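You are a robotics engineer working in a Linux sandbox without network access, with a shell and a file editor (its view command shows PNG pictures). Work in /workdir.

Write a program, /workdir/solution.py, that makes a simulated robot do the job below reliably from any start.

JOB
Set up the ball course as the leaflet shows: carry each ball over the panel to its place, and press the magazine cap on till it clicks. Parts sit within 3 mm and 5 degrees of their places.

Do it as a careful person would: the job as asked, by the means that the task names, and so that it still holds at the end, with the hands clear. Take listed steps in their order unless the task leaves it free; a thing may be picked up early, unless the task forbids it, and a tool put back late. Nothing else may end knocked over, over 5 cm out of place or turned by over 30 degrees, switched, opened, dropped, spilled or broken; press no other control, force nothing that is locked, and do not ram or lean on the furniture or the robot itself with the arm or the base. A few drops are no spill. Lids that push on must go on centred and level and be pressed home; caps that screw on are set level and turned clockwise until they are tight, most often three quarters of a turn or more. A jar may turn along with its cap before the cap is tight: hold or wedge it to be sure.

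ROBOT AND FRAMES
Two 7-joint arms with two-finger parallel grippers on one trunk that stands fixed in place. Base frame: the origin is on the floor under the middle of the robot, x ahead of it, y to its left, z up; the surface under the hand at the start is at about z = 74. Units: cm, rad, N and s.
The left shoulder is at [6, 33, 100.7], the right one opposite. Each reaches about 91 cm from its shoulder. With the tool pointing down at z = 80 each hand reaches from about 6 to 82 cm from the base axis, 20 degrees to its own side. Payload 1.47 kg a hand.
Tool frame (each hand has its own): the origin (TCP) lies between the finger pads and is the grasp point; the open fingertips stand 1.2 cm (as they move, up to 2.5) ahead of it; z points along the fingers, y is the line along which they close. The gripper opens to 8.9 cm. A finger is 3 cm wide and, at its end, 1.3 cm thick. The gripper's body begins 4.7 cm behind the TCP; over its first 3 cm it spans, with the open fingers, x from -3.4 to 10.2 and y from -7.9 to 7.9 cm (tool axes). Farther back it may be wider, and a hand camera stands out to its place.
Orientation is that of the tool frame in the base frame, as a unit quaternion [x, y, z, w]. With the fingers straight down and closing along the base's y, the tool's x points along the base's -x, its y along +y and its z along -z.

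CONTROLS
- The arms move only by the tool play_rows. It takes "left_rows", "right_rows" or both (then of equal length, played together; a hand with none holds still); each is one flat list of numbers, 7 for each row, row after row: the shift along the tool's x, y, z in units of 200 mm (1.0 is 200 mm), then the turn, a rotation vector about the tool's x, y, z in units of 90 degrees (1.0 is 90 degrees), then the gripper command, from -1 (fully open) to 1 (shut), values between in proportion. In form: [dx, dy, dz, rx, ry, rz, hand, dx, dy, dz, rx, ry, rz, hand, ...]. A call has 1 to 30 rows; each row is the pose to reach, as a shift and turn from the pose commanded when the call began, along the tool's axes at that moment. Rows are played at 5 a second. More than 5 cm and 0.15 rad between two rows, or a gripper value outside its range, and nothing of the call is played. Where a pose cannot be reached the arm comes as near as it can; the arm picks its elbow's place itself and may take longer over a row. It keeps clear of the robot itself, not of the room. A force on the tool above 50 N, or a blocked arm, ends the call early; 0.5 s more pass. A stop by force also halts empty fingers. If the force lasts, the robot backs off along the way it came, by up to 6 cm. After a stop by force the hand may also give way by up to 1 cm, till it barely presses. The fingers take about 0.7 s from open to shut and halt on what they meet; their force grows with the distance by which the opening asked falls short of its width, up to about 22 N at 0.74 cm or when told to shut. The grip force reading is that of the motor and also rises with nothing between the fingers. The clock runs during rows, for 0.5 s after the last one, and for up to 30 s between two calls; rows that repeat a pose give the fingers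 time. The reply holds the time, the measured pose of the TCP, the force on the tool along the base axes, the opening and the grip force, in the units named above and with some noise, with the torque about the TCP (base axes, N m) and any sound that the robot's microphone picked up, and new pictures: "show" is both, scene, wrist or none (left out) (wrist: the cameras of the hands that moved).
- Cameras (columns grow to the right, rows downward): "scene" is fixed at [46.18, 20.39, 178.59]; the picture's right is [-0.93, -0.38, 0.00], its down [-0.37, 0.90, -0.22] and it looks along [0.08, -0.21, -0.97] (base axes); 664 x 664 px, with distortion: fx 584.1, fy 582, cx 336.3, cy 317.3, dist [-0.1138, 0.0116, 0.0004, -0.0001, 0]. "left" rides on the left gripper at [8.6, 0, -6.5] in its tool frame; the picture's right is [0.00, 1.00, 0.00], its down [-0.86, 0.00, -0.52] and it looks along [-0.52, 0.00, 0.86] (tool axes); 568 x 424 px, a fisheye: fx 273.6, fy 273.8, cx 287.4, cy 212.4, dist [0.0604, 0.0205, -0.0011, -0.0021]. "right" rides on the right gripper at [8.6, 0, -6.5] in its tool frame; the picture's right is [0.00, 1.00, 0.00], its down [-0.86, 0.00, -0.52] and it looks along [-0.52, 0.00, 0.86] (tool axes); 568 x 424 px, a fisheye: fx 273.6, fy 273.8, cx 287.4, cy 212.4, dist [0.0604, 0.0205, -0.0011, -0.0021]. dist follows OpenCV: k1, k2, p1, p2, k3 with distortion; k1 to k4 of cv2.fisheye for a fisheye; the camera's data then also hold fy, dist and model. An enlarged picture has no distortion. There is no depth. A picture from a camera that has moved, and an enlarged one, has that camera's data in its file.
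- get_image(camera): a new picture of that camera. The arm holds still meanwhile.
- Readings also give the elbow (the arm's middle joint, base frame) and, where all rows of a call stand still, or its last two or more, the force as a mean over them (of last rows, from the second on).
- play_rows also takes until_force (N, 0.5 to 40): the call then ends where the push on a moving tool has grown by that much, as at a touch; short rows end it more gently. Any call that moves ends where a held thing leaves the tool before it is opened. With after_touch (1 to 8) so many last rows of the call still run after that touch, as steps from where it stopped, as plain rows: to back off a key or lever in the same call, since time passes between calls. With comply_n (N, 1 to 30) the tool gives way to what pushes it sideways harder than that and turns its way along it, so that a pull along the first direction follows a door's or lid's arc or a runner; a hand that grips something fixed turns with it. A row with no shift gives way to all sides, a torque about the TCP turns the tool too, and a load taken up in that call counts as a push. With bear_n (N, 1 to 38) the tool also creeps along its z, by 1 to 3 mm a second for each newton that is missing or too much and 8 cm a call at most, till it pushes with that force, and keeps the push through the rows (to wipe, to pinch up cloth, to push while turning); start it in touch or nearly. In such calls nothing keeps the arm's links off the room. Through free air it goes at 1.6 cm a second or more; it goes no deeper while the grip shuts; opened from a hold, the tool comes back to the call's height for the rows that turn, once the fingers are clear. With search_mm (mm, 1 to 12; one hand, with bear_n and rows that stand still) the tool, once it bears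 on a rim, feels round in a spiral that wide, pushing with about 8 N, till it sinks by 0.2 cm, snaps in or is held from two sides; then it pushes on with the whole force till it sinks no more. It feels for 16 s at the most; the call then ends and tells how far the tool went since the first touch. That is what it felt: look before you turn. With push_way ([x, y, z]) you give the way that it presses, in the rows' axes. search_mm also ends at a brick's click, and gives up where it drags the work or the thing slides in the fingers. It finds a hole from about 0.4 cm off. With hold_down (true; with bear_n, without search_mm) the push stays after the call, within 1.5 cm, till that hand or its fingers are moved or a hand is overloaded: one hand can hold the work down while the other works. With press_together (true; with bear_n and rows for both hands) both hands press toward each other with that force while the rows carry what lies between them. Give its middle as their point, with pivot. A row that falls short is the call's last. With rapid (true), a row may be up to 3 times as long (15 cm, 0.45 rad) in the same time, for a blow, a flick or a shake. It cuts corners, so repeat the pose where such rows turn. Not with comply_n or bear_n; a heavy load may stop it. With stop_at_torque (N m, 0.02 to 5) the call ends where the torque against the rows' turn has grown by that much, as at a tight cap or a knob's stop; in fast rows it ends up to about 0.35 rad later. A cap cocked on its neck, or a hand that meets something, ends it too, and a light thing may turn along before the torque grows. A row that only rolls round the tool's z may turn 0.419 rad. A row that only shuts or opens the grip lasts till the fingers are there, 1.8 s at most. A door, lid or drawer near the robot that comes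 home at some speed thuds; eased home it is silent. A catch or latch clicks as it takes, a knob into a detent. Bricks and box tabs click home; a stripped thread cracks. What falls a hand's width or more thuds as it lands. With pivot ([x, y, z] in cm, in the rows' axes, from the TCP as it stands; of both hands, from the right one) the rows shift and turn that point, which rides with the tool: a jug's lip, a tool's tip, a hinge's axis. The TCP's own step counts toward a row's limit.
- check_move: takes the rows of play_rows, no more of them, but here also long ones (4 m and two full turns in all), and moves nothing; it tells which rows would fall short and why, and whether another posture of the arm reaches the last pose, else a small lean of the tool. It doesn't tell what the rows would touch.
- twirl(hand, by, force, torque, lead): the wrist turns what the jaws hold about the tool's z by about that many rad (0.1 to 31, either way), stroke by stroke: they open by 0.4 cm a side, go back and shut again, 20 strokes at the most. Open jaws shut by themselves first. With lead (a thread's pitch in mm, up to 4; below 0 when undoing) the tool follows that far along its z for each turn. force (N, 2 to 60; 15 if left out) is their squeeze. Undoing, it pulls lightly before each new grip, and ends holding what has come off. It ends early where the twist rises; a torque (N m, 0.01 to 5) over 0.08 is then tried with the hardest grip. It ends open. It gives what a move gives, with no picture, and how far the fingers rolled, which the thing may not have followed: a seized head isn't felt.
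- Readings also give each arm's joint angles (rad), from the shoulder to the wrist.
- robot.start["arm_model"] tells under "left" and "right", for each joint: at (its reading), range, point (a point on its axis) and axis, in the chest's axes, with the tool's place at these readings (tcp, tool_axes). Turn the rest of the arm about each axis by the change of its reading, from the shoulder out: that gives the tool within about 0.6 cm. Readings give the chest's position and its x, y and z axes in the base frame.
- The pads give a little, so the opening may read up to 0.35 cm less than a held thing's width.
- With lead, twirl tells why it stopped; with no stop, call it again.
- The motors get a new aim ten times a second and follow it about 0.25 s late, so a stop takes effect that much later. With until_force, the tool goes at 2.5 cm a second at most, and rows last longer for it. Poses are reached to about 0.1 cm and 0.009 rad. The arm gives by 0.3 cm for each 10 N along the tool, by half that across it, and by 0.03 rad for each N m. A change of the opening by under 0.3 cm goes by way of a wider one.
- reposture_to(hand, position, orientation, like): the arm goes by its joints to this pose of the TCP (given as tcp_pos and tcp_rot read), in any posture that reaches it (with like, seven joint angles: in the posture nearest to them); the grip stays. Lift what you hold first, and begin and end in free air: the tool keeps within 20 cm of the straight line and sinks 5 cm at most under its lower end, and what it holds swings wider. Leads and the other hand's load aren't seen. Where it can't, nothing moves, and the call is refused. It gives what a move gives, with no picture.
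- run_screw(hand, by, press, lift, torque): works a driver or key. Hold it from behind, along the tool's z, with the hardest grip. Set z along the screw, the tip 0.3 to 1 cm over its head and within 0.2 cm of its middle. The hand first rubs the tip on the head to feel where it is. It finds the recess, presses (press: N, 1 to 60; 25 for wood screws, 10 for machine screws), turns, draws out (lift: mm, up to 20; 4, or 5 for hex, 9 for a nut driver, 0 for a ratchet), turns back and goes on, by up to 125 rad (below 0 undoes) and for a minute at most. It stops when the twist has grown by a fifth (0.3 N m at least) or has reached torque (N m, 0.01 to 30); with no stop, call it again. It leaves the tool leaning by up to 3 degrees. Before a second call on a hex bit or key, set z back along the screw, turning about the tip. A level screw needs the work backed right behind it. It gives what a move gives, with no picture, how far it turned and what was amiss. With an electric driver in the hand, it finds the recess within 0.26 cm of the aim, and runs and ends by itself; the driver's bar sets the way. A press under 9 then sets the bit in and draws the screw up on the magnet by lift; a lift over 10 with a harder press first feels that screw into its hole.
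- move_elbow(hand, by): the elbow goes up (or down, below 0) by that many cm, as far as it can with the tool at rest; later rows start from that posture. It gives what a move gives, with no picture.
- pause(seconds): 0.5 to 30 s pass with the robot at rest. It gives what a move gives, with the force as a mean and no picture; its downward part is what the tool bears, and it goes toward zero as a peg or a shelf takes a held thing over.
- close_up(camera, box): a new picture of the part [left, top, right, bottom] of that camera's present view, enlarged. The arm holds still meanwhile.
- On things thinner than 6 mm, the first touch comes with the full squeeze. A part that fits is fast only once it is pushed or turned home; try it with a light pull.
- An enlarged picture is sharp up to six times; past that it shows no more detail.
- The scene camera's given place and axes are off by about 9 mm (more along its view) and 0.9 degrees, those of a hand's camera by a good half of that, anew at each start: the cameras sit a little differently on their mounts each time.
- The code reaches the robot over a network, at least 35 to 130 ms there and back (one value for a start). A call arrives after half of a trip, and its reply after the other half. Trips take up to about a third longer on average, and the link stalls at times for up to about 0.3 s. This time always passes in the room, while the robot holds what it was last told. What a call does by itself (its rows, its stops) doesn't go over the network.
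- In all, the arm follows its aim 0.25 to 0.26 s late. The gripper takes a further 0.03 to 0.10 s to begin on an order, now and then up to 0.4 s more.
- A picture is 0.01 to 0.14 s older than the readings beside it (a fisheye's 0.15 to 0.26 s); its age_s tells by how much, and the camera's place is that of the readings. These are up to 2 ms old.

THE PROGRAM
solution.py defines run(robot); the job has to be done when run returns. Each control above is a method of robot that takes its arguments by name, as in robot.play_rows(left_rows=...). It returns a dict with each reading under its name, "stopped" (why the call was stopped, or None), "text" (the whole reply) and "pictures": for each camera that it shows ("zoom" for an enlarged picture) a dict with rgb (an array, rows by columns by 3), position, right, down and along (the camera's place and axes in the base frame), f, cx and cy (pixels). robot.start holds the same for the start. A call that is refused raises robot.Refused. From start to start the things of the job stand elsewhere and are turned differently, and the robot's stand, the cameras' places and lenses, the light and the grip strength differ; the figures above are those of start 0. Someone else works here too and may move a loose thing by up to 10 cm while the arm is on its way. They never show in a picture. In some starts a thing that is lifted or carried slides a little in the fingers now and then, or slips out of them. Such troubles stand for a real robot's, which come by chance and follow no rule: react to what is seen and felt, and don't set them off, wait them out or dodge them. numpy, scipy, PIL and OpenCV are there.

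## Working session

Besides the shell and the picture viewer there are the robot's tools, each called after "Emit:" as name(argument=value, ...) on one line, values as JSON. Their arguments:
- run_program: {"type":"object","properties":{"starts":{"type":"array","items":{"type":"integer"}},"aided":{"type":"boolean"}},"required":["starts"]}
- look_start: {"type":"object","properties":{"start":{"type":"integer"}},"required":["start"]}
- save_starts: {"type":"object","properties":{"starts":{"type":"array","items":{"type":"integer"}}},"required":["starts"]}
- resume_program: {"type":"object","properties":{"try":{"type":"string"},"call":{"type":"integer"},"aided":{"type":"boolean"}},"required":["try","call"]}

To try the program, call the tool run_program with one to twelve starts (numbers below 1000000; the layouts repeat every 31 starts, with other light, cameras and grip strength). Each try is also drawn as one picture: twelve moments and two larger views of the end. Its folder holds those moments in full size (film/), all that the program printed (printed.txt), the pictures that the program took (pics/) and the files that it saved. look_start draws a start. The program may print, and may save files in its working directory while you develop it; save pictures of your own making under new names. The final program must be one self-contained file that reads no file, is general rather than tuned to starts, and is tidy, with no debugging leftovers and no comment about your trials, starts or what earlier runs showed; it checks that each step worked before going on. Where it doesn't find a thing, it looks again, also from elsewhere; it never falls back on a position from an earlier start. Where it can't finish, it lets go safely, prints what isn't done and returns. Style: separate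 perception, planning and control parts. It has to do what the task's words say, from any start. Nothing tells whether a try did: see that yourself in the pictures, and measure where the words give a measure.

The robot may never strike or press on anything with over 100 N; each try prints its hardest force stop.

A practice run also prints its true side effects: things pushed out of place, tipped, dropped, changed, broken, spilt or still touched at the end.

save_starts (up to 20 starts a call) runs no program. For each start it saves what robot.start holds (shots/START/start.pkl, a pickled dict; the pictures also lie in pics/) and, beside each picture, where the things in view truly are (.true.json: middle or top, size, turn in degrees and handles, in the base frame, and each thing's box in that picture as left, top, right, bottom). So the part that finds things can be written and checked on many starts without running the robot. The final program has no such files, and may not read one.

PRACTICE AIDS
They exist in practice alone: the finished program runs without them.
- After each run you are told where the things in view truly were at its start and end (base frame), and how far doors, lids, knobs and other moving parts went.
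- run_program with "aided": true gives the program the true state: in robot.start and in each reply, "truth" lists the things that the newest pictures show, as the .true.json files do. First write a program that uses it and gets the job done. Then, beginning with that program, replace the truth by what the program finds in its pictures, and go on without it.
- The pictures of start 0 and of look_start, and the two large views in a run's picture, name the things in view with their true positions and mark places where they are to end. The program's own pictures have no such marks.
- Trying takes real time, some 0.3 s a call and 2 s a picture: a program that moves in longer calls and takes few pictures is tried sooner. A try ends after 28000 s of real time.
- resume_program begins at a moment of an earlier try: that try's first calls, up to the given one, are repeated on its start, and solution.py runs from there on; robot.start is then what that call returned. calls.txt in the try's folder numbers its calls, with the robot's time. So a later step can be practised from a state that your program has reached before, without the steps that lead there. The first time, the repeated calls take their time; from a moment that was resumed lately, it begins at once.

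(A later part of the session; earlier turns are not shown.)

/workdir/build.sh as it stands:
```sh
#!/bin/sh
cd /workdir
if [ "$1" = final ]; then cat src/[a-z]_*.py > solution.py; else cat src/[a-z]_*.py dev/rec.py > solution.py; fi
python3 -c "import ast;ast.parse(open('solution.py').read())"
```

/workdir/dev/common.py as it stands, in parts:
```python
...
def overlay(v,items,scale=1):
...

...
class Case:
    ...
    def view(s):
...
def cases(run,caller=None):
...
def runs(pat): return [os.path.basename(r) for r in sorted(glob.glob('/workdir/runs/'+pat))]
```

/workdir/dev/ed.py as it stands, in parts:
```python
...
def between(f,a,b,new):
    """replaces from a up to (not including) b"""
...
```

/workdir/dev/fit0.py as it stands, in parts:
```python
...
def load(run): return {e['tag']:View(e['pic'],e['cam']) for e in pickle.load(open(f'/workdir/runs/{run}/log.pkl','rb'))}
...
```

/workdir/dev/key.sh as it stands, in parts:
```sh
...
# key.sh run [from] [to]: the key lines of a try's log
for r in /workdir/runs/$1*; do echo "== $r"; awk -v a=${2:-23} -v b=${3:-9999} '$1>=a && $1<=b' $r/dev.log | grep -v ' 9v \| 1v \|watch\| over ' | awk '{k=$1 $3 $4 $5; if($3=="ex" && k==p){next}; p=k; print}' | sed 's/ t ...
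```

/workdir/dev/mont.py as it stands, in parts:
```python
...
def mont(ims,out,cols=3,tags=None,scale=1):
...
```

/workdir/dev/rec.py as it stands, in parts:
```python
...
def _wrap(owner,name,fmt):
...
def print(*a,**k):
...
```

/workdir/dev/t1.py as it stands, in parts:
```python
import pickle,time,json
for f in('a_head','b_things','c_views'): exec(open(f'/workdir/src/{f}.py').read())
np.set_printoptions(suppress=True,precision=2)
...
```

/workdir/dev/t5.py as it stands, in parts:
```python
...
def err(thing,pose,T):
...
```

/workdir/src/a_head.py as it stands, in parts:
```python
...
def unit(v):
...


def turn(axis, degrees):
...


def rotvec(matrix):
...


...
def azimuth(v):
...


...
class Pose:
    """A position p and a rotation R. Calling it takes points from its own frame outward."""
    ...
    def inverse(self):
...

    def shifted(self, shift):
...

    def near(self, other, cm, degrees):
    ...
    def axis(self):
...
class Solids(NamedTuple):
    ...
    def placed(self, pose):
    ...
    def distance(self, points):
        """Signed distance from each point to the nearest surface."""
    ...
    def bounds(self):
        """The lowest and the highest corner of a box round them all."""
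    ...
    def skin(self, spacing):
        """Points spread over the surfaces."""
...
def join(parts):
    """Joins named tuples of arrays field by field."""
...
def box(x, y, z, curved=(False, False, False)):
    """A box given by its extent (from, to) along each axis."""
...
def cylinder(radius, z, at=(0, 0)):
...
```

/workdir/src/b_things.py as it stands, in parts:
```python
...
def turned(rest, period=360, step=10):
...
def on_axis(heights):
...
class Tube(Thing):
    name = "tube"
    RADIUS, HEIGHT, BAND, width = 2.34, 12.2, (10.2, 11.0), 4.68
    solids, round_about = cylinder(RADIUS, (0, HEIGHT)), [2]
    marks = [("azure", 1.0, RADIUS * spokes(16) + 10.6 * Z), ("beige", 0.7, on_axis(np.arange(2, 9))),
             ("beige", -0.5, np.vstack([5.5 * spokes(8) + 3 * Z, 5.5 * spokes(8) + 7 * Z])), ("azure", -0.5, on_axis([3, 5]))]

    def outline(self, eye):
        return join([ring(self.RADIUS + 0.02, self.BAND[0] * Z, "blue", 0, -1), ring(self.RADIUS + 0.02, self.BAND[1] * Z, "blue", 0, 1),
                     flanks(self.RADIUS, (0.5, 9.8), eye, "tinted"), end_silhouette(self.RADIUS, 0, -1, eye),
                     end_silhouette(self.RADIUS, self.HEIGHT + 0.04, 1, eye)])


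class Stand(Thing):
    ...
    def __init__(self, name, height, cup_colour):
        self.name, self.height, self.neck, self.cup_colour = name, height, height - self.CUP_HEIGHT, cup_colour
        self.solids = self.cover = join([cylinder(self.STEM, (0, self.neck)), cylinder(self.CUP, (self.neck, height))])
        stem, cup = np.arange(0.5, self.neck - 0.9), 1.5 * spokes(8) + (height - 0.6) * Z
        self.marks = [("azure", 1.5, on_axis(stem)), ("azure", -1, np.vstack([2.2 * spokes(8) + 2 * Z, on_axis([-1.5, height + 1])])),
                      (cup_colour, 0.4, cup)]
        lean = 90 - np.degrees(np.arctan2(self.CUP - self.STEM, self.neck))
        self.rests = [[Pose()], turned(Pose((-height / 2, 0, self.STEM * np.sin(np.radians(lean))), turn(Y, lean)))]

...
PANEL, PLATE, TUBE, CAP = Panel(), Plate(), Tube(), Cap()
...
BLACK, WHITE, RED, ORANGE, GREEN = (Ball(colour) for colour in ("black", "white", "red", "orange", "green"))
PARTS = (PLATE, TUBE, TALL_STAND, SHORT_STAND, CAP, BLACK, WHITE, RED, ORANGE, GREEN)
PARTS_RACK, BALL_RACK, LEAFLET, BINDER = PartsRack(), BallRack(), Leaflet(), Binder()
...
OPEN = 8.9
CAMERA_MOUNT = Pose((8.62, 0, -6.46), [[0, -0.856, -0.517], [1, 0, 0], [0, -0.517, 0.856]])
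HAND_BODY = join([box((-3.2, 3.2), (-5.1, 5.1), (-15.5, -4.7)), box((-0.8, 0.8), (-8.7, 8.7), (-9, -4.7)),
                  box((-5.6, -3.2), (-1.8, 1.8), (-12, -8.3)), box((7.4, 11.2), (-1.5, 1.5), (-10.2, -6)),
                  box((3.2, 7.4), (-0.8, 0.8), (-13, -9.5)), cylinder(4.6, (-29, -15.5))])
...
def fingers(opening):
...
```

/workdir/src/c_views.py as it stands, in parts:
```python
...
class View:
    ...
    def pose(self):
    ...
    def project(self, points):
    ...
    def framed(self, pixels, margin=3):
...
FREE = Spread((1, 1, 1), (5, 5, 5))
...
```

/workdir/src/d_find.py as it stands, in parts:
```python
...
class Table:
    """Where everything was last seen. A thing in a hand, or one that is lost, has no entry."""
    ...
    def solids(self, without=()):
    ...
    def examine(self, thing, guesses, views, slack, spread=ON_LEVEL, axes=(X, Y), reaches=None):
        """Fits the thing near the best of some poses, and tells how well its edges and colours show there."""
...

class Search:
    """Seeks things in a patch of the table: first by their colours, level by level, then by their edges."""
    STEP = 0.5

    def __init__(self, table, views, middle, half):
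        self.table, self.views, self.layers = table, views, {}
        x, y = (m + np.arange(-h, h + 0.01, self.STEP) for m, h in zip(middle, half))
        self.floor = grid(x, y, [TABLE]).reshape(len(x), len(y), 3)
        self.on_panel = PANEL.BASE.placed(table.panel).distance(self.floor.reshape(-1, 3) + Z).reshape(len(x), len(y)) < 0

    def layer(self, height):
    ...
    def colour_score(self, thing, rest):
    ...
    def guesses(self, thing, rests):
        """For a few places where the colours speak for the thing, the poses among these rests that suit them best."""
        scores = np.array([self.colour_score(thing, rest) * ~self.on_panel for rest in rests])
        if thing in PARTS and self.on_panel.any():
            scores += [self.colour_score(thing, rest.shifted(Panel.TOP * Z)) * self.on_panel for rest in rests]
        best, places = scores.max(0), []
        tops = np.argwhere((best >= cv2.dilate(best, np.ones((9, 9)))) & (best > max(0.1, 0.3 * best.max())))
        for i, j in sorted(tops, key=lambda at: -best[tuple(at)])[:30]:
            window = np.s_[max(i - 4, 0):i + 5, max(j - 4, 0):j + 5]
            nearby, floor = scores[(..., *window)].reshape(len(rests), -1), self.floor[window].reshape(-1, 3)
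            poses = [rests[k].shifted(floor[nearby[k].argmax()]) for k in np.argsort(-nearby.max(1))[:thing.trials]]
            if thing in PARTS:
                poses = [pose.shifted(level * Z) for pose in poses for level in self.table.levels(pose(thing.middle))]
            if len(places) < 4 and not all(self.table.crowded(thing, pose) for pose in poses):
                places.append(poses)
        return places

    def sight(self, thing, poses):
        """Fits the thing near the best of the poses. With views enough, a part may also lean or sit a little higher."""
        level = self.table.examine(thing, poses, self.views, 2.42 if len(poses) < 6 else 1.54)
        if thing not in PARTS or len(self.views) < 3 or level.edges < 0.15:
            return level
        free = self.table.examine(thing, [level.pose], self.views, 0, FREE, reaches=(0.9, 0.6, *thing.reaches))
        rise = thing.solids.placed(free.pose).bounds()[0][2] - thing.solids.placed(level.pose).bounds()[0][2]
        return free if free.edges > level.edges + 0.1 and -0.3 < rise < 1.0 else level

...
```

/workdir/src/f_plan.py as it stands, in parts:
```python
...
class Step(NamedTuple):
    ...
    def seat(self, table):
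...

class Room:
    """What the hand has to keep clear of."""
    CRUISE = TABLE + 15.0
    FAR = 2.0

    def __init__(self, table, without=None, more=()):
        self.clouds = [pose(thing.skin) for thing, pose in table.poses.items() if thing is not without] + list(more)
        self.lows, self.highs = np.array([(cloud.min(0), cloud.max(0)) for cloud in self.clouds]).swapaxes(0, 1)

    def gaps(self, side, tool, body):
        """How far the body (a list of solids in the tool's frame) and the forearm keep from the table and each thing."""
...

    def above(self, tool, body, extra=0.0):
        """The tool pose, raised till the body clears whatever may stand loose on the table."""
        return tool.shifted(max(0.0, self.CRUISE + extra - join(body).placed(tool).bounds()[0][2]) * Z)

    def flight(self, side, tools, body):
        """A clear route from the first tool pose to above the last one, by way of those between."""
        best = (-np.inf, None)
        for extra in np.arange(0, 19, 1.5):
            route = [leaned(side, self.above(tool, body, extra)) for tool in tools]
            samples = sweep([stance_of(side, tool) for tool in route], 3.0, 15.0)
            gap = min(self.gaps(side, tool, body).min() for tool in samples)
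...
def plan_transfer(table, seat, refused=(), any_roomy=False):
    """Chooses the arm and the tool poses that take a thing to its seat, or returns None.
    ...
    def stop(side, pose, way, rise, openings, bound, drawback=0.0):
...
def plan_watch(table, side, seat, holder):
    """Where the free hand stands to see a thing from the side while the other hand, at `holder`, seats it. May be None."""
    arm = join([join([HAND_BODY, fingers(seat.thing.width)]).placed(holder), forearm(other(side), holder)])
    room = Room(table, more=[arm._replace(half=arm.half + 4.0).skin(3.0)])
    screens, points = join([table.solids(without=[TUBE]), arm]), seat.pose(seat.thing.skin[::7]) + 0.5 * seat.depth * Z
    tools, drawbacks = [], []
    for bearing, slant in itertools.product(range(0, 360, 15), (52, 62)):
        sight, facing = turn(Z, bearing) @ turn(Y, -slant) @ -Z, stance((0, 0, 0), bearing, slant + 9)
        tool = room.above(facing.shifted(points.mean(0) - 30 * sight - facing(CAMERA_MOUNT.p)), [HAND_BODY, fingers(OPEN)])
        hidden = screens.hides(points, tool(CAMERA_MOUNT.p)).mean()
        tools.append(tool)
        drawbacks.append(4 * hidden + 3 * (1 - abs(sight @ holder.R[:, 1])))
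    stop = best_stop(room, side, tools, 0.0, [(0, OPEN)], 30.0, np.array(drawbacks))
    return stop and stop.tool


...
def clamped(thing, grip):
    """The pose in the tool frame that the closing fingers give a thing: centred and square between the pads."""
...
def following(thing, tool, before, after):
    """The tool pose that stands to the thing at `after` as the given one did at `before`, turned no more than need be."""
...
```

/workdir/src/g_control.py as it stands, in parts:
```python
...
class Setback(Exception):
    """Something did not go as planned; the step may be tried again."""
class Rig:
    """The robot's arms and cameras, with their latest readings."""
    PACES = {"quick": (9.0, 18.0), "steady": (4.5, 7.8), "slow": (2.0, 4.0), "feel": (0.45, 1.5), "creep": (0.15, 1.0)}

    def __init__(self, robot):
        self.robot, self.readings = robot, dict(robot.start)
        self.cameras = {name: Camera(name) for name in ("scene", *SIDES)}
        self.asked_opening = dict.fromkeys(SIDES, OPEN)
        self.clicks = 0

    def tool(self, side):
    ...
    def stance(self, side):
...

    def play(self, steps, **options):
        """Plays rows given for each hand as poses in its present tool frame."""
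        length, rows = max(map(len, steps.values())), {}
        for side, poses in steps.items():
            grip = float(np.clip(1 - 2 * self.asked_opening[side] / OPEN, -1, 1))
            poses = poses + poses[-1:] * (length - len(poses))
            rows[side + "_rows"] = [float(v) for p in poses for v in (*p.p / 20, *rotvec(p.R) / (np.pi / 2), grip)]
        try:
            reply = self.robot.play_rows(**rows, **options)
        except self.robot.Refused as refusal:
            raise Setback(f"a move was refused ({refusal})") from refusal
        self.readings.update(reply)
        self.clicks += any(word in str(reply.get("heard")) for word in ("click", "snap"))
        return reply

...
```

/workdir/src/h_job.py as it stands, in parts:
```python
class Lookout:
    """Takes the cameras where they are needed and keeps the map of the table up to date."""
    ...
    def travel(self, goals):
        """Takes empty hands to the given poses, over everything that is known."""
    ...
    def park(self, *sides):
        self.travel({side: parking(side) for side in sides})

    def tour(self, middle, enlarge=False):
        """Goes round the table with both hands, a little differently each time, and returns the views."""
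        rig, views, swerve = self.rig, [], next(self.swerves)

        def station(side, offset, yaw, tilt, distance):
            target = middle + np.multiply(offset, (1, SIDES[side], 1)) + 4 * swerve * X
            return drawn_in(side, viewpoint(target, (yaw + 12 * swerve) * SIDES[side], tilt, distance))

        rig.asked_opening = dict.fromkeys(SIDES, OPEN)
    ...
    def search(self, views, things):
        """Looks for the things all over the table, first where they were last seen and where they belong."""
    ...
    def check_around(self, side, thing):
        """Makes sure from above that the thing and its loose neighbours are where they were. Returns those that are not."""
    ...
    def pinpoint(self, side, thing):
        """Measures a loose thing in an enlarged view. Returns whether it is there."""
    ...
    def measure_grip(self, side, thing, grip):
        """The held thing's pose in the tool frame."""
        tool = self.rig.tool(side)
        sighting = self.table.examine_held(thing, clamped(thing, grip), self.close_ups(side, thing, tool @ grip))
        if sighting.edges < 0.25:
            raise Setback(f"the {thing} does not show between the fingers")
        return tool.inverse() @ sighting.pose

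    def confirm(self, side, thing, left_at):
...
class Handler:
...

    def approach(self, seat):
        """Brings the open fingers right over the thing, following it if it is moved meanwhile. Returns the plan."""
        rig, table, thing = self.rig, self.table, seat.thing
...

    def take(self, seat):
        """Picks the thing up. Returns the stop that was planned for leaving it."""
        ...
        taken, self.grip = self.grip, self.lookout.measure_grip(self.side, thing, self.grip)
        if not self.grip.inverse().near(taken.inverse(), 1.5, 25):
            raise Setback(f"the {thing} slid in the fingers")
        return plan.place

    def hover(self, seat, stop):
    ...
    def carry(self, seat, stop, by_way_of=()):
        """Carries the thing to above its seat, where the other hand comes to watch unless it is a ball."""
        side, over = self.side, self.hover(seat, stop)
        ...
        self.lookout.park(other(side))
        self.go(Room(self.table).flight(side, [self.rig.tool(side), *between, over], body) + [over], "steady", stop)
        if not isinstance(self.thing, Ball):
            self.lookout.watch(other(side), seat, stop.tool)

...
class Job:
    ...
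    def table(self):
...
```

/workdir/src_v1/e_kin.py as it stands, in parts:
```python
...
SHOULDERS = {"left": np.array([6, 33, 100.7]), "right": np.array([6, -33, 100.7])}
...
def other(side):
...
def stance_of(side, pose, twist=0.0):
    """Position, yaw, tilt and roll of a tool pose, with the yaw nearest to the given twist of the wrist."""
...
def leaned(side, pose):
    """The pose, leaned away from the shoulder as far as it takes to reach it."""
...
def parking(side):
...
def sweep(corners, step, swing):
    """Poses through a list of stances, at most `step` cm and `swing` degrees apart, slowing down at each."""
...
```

```bash
cd /workdir; for a in "016_start116 120 126" "016_start122 126 132" "016_start117 128 165"; do set -- $a; awk -v a=$2 -v b=$3 '$1>=a && $1<=b' runs/$1/dev.log | grep -v " 9v\| over \|watch" | sed 's/ the force on the tool changed by as much.*/ touch/; s/  */ /g; s/\[ /[/g; s/play_rows None stopped in//' | cut -c1-135 | tail -14; echo; done; grep "ex cap 1vz" runs/01[56]*/dev.log | awk '{print $1,$(NF-14+0)}' >/dev/null; for r in runs/01[56]*; do grep "ex cap 1vz" $r/dev.log | head -1 | awk '{printf "%s/%s ", $6,$7}'; done
```

```text
122 223 peek red {'red': 1.0}
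122 223 PLAN cap left 0.5 gap 1.91 [63. 40. 77. 10. 0. -0.] [65. 22. 92. -10. 0. 0.]
124 226 ex cap 1v 0.71 1.00 [-0.6 -1.3 0. ] [-0. 0. 0.] at [62.95 40.09 74. ] TERR [0.5 -0.1 0. ] t0
124 226 ex short stand 1v 0.85 1.15 [0.2 -0.7 -0. ] [0. -0. -0.] at [44.36 41.3 74. ] TERR [0.6 -0. -0. ] t0
124 226 ex tall stand 1v 0.88 1.23 [0.1 -1.1 -0. ] [-0. -0. -0.] at [74.02 28.22 74. ] TERR [0.2 -0.8 0. ] t0
126 228 ex cap 1vz 0.00 0.00 [-1.6 -0.8 0. ] [0. 0. 0.] at [62.79 40.01 74. ] TERR [-55.1 -60.9 0. ] t0
126 228 >> Setback: the cap could not be made out from above.

127 237 peek red {'red': 1.0}
127 237 PLAN cap left 0.5 gap 1.90 [50. 34. 77. -0. 0. -0.] [50. 12. 92. -30. 0. 0.]
130 243 ex cap 1v 0.68 1.00 [-1.4 -1.7 -0. ] [0. 0. 0.] at [50.11 34.31 74. ] TERR [0.1 0.1 -0. ] t0
130 243 ex short stand 1v 0.86 1.17 [0.2 -0.3 -0. ] [0. 0. -0.] at [31.6 31.67 74. ] TERR [-0. 0.7 0. ] t0
132 246 ex cap 1vz 0.00 -0.08 [-4.8 -4.8 0. ] [0. 0. 0.] at [49.63 33.83 74. ] TERR [30.3 59.3 -0. ] t0
132 246 >> Setback: the cap could not be made out from above.

132 227 grip [-0.19 -0.04 1.64] [-1.9 -0.4 0.7] [-0. -0. -0.] open 3.75
134 232 ex black ball 1vz 0.92 0.87 [0.1 0.6 0.4] [0. -0. -0.] at [55.46 11.42 94.61] TERR [-0.4 0.2 -0.9] t6
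134 232 ex black ball 1vz 0.92 0.87 [0.1 0.6 0.4] [0. -0. -0.] at [55.46 11.42 94.61] TERR [-0.4 0.2 -0.9] t6
134 232 grip [-0.14 -0.04 1.61] [0.5 0. -0.3] [0. 0. 0.] open 3.75
137 237 TRUE slide black ball [-1.5 -0.2 -0.6] tilt 6 at [55.5, 11.6, 91.3] open 3.75
138 238 call play_rows thud 
141 242 peek black {'black': 0.83, 'grey': 0.17}
141 242 PLAN white ball NONE
141 242 >> Setback: no hand can take the white ball to its place.
146 255 peek black {'black': 0.84, 'grey': 0.16}
162 273 PLAN white ball right 1.5 gap 1.74 [40. -39. 77. 30. -0. 0.] [55. 11. 93. 40. 6. 0.]
164 289 ex white ball 1v 1.00 0.90 [0.5 1.4 -0. ] [0. 0. -0.] at [40.05 -38.98 75.9 ] TERR [0.5 0.2 -0. ] t0
164 289 ex orange ball 1v 0.75 0.97 [1. 1.1 -0. ] [0. 0. -0.] at [49.48 -44.14 75.9 ] TERR [0.8 -0.4 -0. ] t0
164 289 ex green ball 1v 0.52 0.88 [2.2 -0.1 -0. ] [-0. -0. 0.] at [34.54 -21.96 75.9 ] TERR [1.4 -0.6 -0. ] t0

0.79/1.00 0.79/0.93 0.73/0.99 0.76/0.99 0.79/0.81 0.78/0.57 0.76/0.67 0.82/1.00 0.79/1.00 0.72/1.00 0.76/1.00 0.00/0.00 0.60/1.00 0.84/0.83 0.00/-0.08 0.79/0.34 
```

```bash
cd /workdir/dev; cat > _a.py <<'E'
from common import *
ims=[]
for run,n in (('016_start116',126),('016_start122',132)):
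    for c in cases(run):
        if c.n in (n-2,n):
            im=overlay(c.view,[(CAP,c.table.poses[CAP])]);ims.append(im)
mont(ims,'/workdir/v/a.png',4,None,0.6)
E
python3 _a.py
```

```text
(no output)
```

View /workdir/v/a.png

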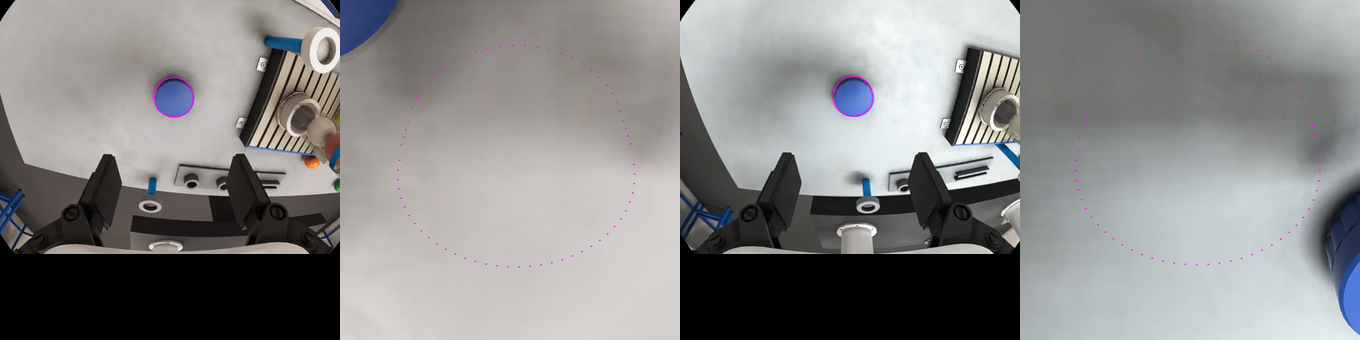

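```bash
cd /workdir/dev; grep "white ball" ../runs/016_start117/dev.log | head -12 | cut -c1-150; cat > _a.py <<'E'
from common import *
c=[c for c in cases('016_start117') if c.n==141][0]
for t,p in c.table.poses.items(): print(t,p.p,round(azimuth(p.R[:,0])),end=' | ')
E
python3 _a.py
```

```text
 22  24    ex white ball 9v 0.09 0.11 [-12.6 -22.3  -0. ] [ 0. -0. -0.] at [103.27  50.8   75.9 ] TERR [356.7 576.   -0. ] t0
 22  24    ex white ball 9v 0.20 0.28 [-13.3   7.9  -0. ] [ 0. -0. -0.] at [103.21 -57.18  75.9 ] TERR [ 538.1 -130.8   -0. ] t0
 22  24    ex white ball 9v 0.22 0.27 [  9.2  -4.7 -12.3] [ 0. -0.  0.] at [104.12 -57.65  74.67] TERR [ 547.2 -135.5  -12.3] t0
 22  24    ex white ball 9v 0.35 0.38 [10.1  7.9 -0. ] [-0. -0. -0.] at [79.05 -6.67 75.9 ] TERR [114.5   1.3  -0. ] t0
 22  24    ex white ball 9v 0.52 0.28 [ 2.2  1.9 -3. ] [-0. -0. -0.] at [79.27 -6.48 75.6 ] TERR [116.7   3.2  -3. ] t0
 22  24    ex white ball 9v 0.45 0.47 [12.8 21.2 -0. ] [ 0. -0.  0.] at [80.32  4.66 75.9 ] TERR [127.2 114.6  -0. ] t0
 22  24    ex white ball 9v 0.62 0.43 [ 3.7  1.6 -5.2] [ 0. -0.  0.] at [80.68  4.81 75.38] TERR [130.8 116.1  -5.2] t0
141 242 PLAN white ball NONE
141 242 >> Setback: no hand can take the white ball to its place.
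162 273    ex white ball 9v 0.00 -0.61 [15.4 19.8  0. ] [0. 0. 0.] at [80.81 -4.5  75.6 ] TERR [ 253.1 -162.   -39. ] t7
162 273    ex white ball 9v 0.09 0.10 [-16.    8.6   0. ] [ 0. -0.  0.] at [102.94  53.9   75.9 ] TERR [474.4 422.  -36. ] t7
162 273    ex white ball 9v 0.72 0.73 [-0.4  3.4  0. ] [ 0. -0.  0.] at [ 40.   -39.12  75.9 ] TERR [-0.  -1.2  0. ] t0
panel [55.54  0.04 74.  ] 0 | leaflet [78.47 -3.25 74.  ] -6 | binder [ 77.78 -57.38  74.  ] 0 | ball rack [ 51.47 -28.49  74.  ] 90 | parts rack [36.02 11.73 74.  ] -90 | tall stand [46.14  6.16 74.  ] 0 | short stand [64.84  0.78 74.  ] 0 | cap [44.3  17.33 74.  ] 0 | white ball [79.27 -6.48 75.6 ] 0 | red ball [35.35 -9.88 75.9 ] 0 | orange ball [ 49.4  -44.22  75.9 ] 0 | green ball [ 34.31 -21.91  75.9 ] 0 | hurdle plate [55.56 -0.06 76.99] 0 | tube [55.54 11.59 77.59] -10 | 
```

```bash
cd /workdir/dev; cat t5.py; cat > _a.py <<'E'
from common import *
C=cases('016_start117')
print([c.n for c in C][:5])
E
python3 _a.py; cat replay.py
```

```text
exec(open('/workdir/dev/common.py').read())
NAMES={'hurdle plate':'hurdle plate','tube':'magazine tube','tall stand':'tall ball stand','short stand':'short ball stand','cap':'magazine cap','parts rack':'parts rack','ball rack':'ball rack','binder':'ring binder','leaflet':'leaflet'}
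def err(thing,pose,T):
    c=pose((thing.solids.centre[0] if not isinstance(thing,Stand) else Z*thing.height/2))
    L=T.get(NAMES.get(thing.name,'practice ball'),[])
    if isinstance(thing,(PartsRack,BallRack,Leaflet,Binder)): return min([np.linalg.norm((c-t['centre'])[:2]) for t in L],default=-1)
    return min([np.linalg.norm(c-t['centre']) for t in L],default=-1)
if __name__=='__main__':
  for run in SURVEYS[int(sys.argv[1]):int(sys.argv[2])]:
    P,V=calibrated(run);T=run_truth(run);t=time.time()
    W=[v for v in V[3:] if 'zoom' not in v.tag];tab=Table(P)
    S=Search(tab,W,P.p[:2]+[8,-8],(42,62));out=[]
    for thing in (LEAFLET,BINDER,BALL_RACK,PLATE,PARTS_RACK)+PARTS[1:]:
        hints=[tab.poses[PLATE] @ spin @ PartsRack.SLOT.inverse() for spin in spins(180)] if thing is PARTS_RACK else []
        p=S.find(thing,hints)
        if not p: out.append(f'{thing.name}: NONE');continue
        e=err(thing,p,T);s=tab.examine(thing,[p],W,0,FREE if thing in PARTS else ON_LEVEL)
        out.append('%s %d/%d%s'%(thing.name[:4],s.edges*100,s.colours*100,' E%.2f'%e if e>.2 and thing is not LEAFLET else ''))
        tab.poses[thing]=p
    print(run[9:],'%.0fs'%(time.time()-t),'|'.join(out),flush=True)
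[24, 26, 31, 34, 35]
"""replay.py run: runs that try's own code on its recorded replies, with the present recorder (writes state.pkl)"""
import sys,os,pickle,shutil,tempfile
run='/workdir/runs/'+sys.argv[1]
f=open(run+'/rec.pkl','rb');start=pickle.load(f)
class R:
    class Refused(Exception): pass
    def __getattr__(s,name):
        def call(**k):
            n,a,r=pickle.load(f);assert n==name,(n,name)
            return r
        return call
r=R();r.start=start
code=open(run+'/solution.py').read().split('# ---- development recorder')[0]+open('/workdir/dev/rec.py').read()
d=tempfile.mkdtemp();os.chdir(d);G={};exec(compile(code,'x','exec'),G);G['run'](r)
shutil.copy('state.pkl',run);shutil.rmtree(d)
```

```bash
cd /workdir/dev; cat >> common.py <<'E'

for f in sorted(glob.glob('/workdir/src/[gh]_*.py')): exec(compile(open(f).read(),f,'exec'))
def survey_of(run):
    """A lookout with the calibrated views of a dev run's first survey, and the true things."""
    f=open(f'/workdir/runs/{run}/rec.pkl','rb');start=pickle.load(f);d=pickle.load(open(f'/workdir/runs/{run}/state.pkl','rb'))
    class R: pass
    R.start=start;rig=Rig(R);views=[];T={}
    for t in start['truth']: T.setdefault(t['name'],{})[tuple(t['centre'])]=t
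    while True:
        name,k,r=pickle.load(f)
        for t in r.get('truth',[]): T.setdefault(t['name'],{})[tuple(t['centre'])]=t
        if name=='get_image':
            views.append(rig.view(k['camera'],r['pictures'][k['camera']]))
            if k['camera']=='scene': break
        elif name=='play_rows': rig.readings.update(r)
    for n,(fault,off,col) in d['cams'].items():
        rig.cameras[n].fault=Pose(*fault)
        if off is not None: rig.cameras[n].offsets=[off]
    L=Lookout(rig);L.table=Table(Pose(*d['poses']['panel']))
    return L,views,{k:list(v.values()) for k,v in T.items()}
E
cat > t16.py <<'E'
"""t16.py pattern: the first survey of dev runs with the present search"""
from t5 import *
import t5
for run in runs(sys.argv[1]):
    if not os.path.exists(f'/workdir/runs/{run}/state.pkl'): continue
    L,V,T=survey_of(run);t=time.time();out=[]
    L.search(V,(LEAFLET, BINDER, BALL_RACK, PLATE, PARTS_RACK, *PARTS[1:]));t=time.time()-t
    for thing in (LEAFLET, BINDER, BALL_RACK, PARTS_RACK, *PARTS):
        p=L.table.poses.get(thing)
        if p is None: out.append(f'{thing}: NONE');continue
        e=err(thing,p,T)
        if e>.25 and thing is not LEAFLET: out.append('%s E%.2f'%(thing,e))
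        if thing is WHITE: s=L.table.examine(thing,[p],V,0);out.append('white %d/%d'%(s.edges*100,s.colours*100))
    print(run[4:],'%.0fs'%t,'|'.join(out),flush=True)
E
cat > _a.py <<'E'
from t5 import *
L,V,T=survey_of('016_start117')
S=Search(L.table,V,L.table.panel.p[:2]+(8,-8),(42,62))
sc=S.colour_score(WHITE,WHITE.rests[0][0]);i,j=np.unravel_index(np.linalg.norm(S.floor-(40,-39,74),axis=-1).argmin(),sc.shape)
print(sc[i-2:i+3,j-2:j+3],sc.max())
s=L.table.examine(WHITE,[Pose((40,-39,75.9))],V,0.5);print(s.edges,s.colours,s.pose.p)
ims=[]
for v in V:
    u=v.project(np.array([40,-39,75.9]))
    if v.framed(u,10): x,y=u.astype(int);ims.append(cv2.resize(np.pad(v.rgb,((60,60),(60,60),(0,0)))[y:y+120,x:x+120],None,fx=2,fy=2))
ims.append(cv2.cvtColor((np.clip(sc[::-1,::-1],0,1)*255).astype(np.uint8),cv2.COLOR_GRAY2RGB))
mont(ims,'/workdir/v/a.png',6,None,1)
E
python3 _a.py
```

```text
[[0.38 0.44 0.42 0.33 0.17]
 [0.5  0.6  0.61 0.43 0.3 ]
 [0.51 0.64 0.62 0.48 0.3 ]
 [0.47 0.51 0.52 0.39 0.25]
 [0.22 0.29 0.26 0.19 0.07]] 0.74297386
0.7425742574257426 0.6634477376937866 [ 39.96 -39.14  75.9 ]
```

View /workdir/v/a.png

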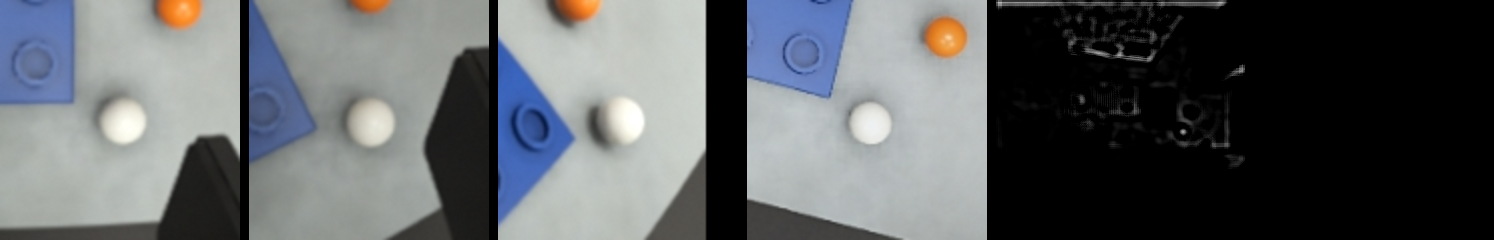

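```bash
cd /workdir/dev; cat ed.py; cat > _e.py <<'E'
from ed import *
B,D,K,F,G,H=('/workdir/src/%s.py'%n for n in ('b_things','d_find','e_kin','f_plan','g_control','h_job'))
def rep(f,a,b):
    s=open(f).read();assert s.count(a)==1,(f,s.count(a),a);open(f,'w').write(s.replace(a,b))
# stands: envelope; tube: lying
rep(B,'''        stem, cup = np.arange(0.5''','''        self.skin = cylinder(self.CUP, (0, height)).skin(0.7)  # a hand from above cannot use the room under the cup
        stem, cup = np.arange(0.5''')
rep(B,'''("azure", -0.5, on_axis([3, 5]))]
''','''("azure", -0.5, on_axis([3, 5]))]
    rests, trials = [[Pose()], turned(Pose((-HEIGHT / 2, 0, RADIUS), turn(Y, 90)))], 12
''')
# search: open floor only, propped poses
rep(D,'''        self.on_panel = PANEL.BASE.placed(table.panel).distance(self.floor.reshape(-1, 3) + Z).reshape(len(x), len(y)) < 0
''','''        self.on_panel = self.covered_by(PANEL.BASE.placed(table.panel))

    def covered_by(self, solids):
        return solids.distance(self.floor.reshape(-1, 3) + 0.25 * Z).reshape(self.floor.shape[:2]) < 0

    def open_floor(self):
        """Where a part can lie: in front of the wall, and not in the leaflet or the binder."""
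        free = self.floor[..., 0] < 95
        for thing in {LEAFLET, BINDER} & set(self.table.poses):
            free &= ~self.covered_by(box(*np.transpose(thing.solids.bounds())).placed(self.table.poses[thing]))
        return free
''')
rep(D,'''        best, places = scores.max(0), []
''','''        best, places = scores.max(0) * (self.open_floor() if thing in PARTS else 1), []
''')
rep(D,"if len(places) < 4 and","if len(places) < 5 and")
rep(D,'''        free = self.table.examine(thing, [level.pose], self.views, 0, FREE, reaches=(0.9, 0.6, *thing.reaches))
''','''        guesses = [level.pose, *propped(thing, level.pose)]
        free = self.table.examine(thing, guesses, self.views, 0.66, FREE, reaches=(0.9, 0.6, *thing.reaches))
''')
rep(D,'''class Search:''','''def propped(thing, pose):
    """Poses like that of a lying thing, but with one of its ends resting on something."""
    if abs(pose.axis[2]) > 0.7:
        return []
    middle, hinge, lowest = Pose(pose(thing.middle)), unit(np.cross(pose.axis, Z)), thing.solids.placed(pose).bounds()[0][2]
    poses = [middle @ Pose(R=turn(hinge, pitch)) @ middle.inverse() @ pose for pitch in range(-40, 41, 8)]
    return [p.shifted((lowest - thing.solids.placed(p).bounds()[0][2]) * Z) for p in poses]


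class Search:''')
# planning: low carries
rep(F,'''    def above(self, tool, body, extra=0.0):
        """The tool pose, raised till the body clears whatever may stand loose on the table."""
        return tool.shifted(max(0.0, self.CRUISE + extra - join(body).placed(tool).bounds()[0][2]) * Z)

    def flight(self, side, tools, body):
        """A clear route from the first tool pose to above the last one, by way of those between."""
        best = (-np.inf, None)
        for extra in np.arange(0, 19, 1.5):
            route = [leaned(side, self.above(tool, body, extra)) for tool in tools]
''','''    def flight(self, side, tools, body, level=CRUISE):
        """A clear route from the first tool pose to above the last one, by way of those between, at least at this level."""
        best = (-np.inf, None)
        for height in np.arange(level, self.CRUISE + 19, 1.5):
            route = [leaned(side, raised(tool, body, height)) for tool in tools]
''')
rep(F,'''class Room:
    """What the hand has to keep clear of."""
''','''def lowest(tool, body):
    return join(body).placed(tool).bounds()[0][2]


def raised(tool, body, level):
    return tool.shifted(max(0.0, level - lowest(tool, body)) * Z)


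class Room:
    """What the hand has to keep clear of. At CRUISE it clears whatever may stand loose on the table."""
''')
rep(F,"tool = room.above(facing.shifted(points.mean(0) - 30 * sight - facing(CAMERA_MOUNT.p)), [HAND_BODY, fingers(OPEN)])",
 "tool = raised(facing.shifted(points.mean(0) - 30 * sight - facing(CAMERA_MOUNT.p)), [HAND_BODY, fingers(OPEN)], Room.CRUISE)")
# control
rep(G,'''"steady": (4.5, 7.8), "slow"''','''"steady": (2.5, 6.0), "slow"''')
rep(G,'''    def play(self, steps, **options):
        """Plays rows given for each hand as poses in its present tool frame."""
        length, rows = max(map(len, steps.values())), {}
        for side, poses in steps.items():
            grip = float(np.clip(1 - 2 * self.asked_opening[side] / OPEN, -1, 1))
            poses = poses + poses[-1:] * (length - len(poses))
            rows[side + "_rows"] = [float(v) for p in poses for v in (*p.p / 20, *rotvec(p.R) / (np.pi / 2), grip)]
        try:
            reply = self.robot.play_rows(**rows, **options)
''','''    def rows(self, steps):
        """The rows for poses that are given for each hand in its present tool frame."""
        length, rows = max(map(len, steps.values())), {}
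        for side, poses in steps.items():
            grip = float(np.clip(1 - 2 * self.asked_opening[side] / OPEN, -1, 1))
            poses = poses + poses[-1:] * (length - len(poses))
            rows[side + "_rows"] = [float(v) for p in poses for v in (*p.p / 20, *rotvec(p.R) / (np.pi / 2), grip)]
        return rows

    def can_follow(self, side, poses):
        """Tells whether the arm, as it stands now, would get through these poses."""
        path = sweep([self.stance(side)] + [stance_of(side, p) for p in poses], 40.0, 90.0)
        with suppress(self.robot.Refused):
            return "short" not in self.robot.check_move(**self.rows({side: [self.tool(side).inverse() @ p for p in path]}))["text"]
        return True

    def wrist_flipped(self, side):
        return self.readings[side + "_joint angles"][5] < 0

    def stretch(self, side):
        """Stretches the arm out high, where wound-up joints can turn back to the middle of their ranges."""
        pose = stance(SHOULDERS[side] + (66, 0, 34), 0, 77)
        with suppress(self.robot.Refused):
            self.readings.update(self.robot.reposture_to(hand=side, position=pose.p.tolist(), like=[0, 0, 0, 1.7, 0, 0.1, 0],
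                                                         orientation=Rotation.from_matrix(pose.R).as_quat().tolist()))

    def play(self, steps, **options):
        try:
            reply = self.robot.play_rows(**self.rows(steps), **options)
''')
# job
rep(H,'''        self.travel({side: parking(side) for side in sides})
''','''        self.travel({side: parking(side) for side in sides})
        for side in filter(self.rig.wrist_flipped, sides):
            self.unwind(side, parking(side))

    def unwind(self, side, goal):
        """Takes an empty hand to the goal by a detour that unwinds the arm's joints."""
        self.travel({side: parking(side)})
        self.rig.stretch(side)
        self.travel({side: goal})
''')
rep(H,"        return tool.inverse() @ sighting.pose\n","        return clamped(thing, tool.inverse() @ sighting.pose)\n")
s=open(H).read();a=s.index("    def approach(self, seat):");b=s.index("    def take(self, seat):")
s=s[:a]+'''    def beyond_reach(self, plan, seat):
        """The first stop of the plan that the arm would not get to from where it is, or None."""
        side, pick = plan.side, plan.pick.tool
        if not self.rig.can_follow(side, [pick]):
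            return plan.pick
        route = [pick, leaned(side, pick.shifted(10 * Z)), self.hover(seat, plan.place), plan.place.tool]
        return None if self.rig.can_follow(side, route) else plan.place

    def set_out(self, seat):
        """Plans the transfer and takes the hand to high above the thing. Returns the plan."""
        for _ in range(5):
            plan = plan_transfer(self.table, seat, self.refused)
            if plan is None:
                break
            side = self.side = plan.side
            self.lookout.park(other(side))
            self.rig.asked_opening[side] = plan.pick.opening
            self.lookout.travel({side: plan.pick.tool})
            if self.beyond_reach(plan, seat):
                self.lookout.unwind(side, plan.pick.tool)
            if not (stop := self.beyond_reach(plan, seat)):
                return plan
            self.refused.append((side, stop.tool))
        raise Setback(f"no hand can take the {seat.thing} to its place")

    def approach(self, seat):
        """Brings the open fingers right over the thing, following it if it is moved meanwhile. Returns the plan."""
        table, thing = self.table, seat.thing
        for _ in range(5):
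            plan, planned_at = self.set_out(seat), table.poses[thing]
            if self.lookout.check_around(self.side, thing):
                continue
            tool = following(thing, plan.pick.tool, planned_at, table.poses[thing])
            top = thing.solids.placed(table.poses[thing]).bounds()[1][2]
            if self.go([leaned(self.side, raised(tool, [fingers(plan.pick.opening)], top + 1.5))], "slow", plan.pick, until_force=6):
                self.refused.append((self.side, plan.pick.tool))
                raise Setback(f"the hand met something on its way to the {thing}")
            if self.lookout.pinpoint(self.side, thing):
                return plan._replace(pick=plan.pick._replace(tool=following(thing, plan.pick.tool, planned_at, table.poses[thing])))
        raise Setback(f"the {thing} could not be made out from above")

'''+s[b:]
open(H,'w').write(s)
rep(H,'''        if not self.grip.inverse().near(taken.inverse(), 1.5, 25):
''','''        aside, _, outward = (self.grip @ taken.inverse())(Z) - Z
        if outward > 1.2 or abs(aside) > 2.0:
''')
rep(H,'''        self.go(Room(self.table).flight(side, [self.rig.tool(side), *between, over], body) + [over], "steady", stop)
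''','''        level = max(lowest(tool, body) for tool in (self.rig.tool(side), over))
        self.go(Room(self.table).flight(side, [self.rig.tool(side), *between, over], body, level) + [over], "steady", stop)
''')
rep(H,'''        """Carries the thing to above its seat, where the other hand comes to watch unless it is a ball."""''',
'''        """Carries the thing, no higher than need be, to above its seat. The other hand comes to watch unless it is a ball."""''')
E
python3 _e.py; cd ..; ./build.sh; cd dev; (python3 t16.py '015*' & python3 t16.py '016_start1[01]*'; wait) 2>&1 | cut -c1-200
```

```text
def sub(f,a,b):
    f='/workdir/'+f;s=open(f).read();assert a in s,(f,a);open(f,'w').write(s.replace(a,b,1))
def between(f,a,b,new):
    """replaces from a up to (not including) b"""
    f='/workdir/'+f;s=open(f).read();i=s.index(a);j=s.index(b,i+1) if b else len(s);open(f,'w').write(s[:i]+new+s[j:])
start103 20s white 71/72
start100 23s white 75/85
start107 13s white 67/68|red ball E0.28
start101 28s white 92/92
start108 20s white 78/78
start118 17s white 78/93
start109 24s white 90/86
start93 22s white 86/93
start114 19s white 80/91
start95 18s binder E0.43|white 83/79
start115 30s white 71/80
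start97 19s white 77/90
start116 16s white 92/82
start117 20s white 72/66
```

```bash
cd /workdir; cat >> dev/rec.py <<'E'
_wrap(Rig,'stretch',lambda o,self,side:'>> UNWIND %s %s'%(side,np.array(self.readings[side+'_joint angles'])))
_wrap(Handler,'beyond_reach',lambda o,self,plan,seat:o and '>> BEYOND %s'%('pick' if o is plan.pick else 'place'))
E
./build.sh
```

```text
(no output)
```

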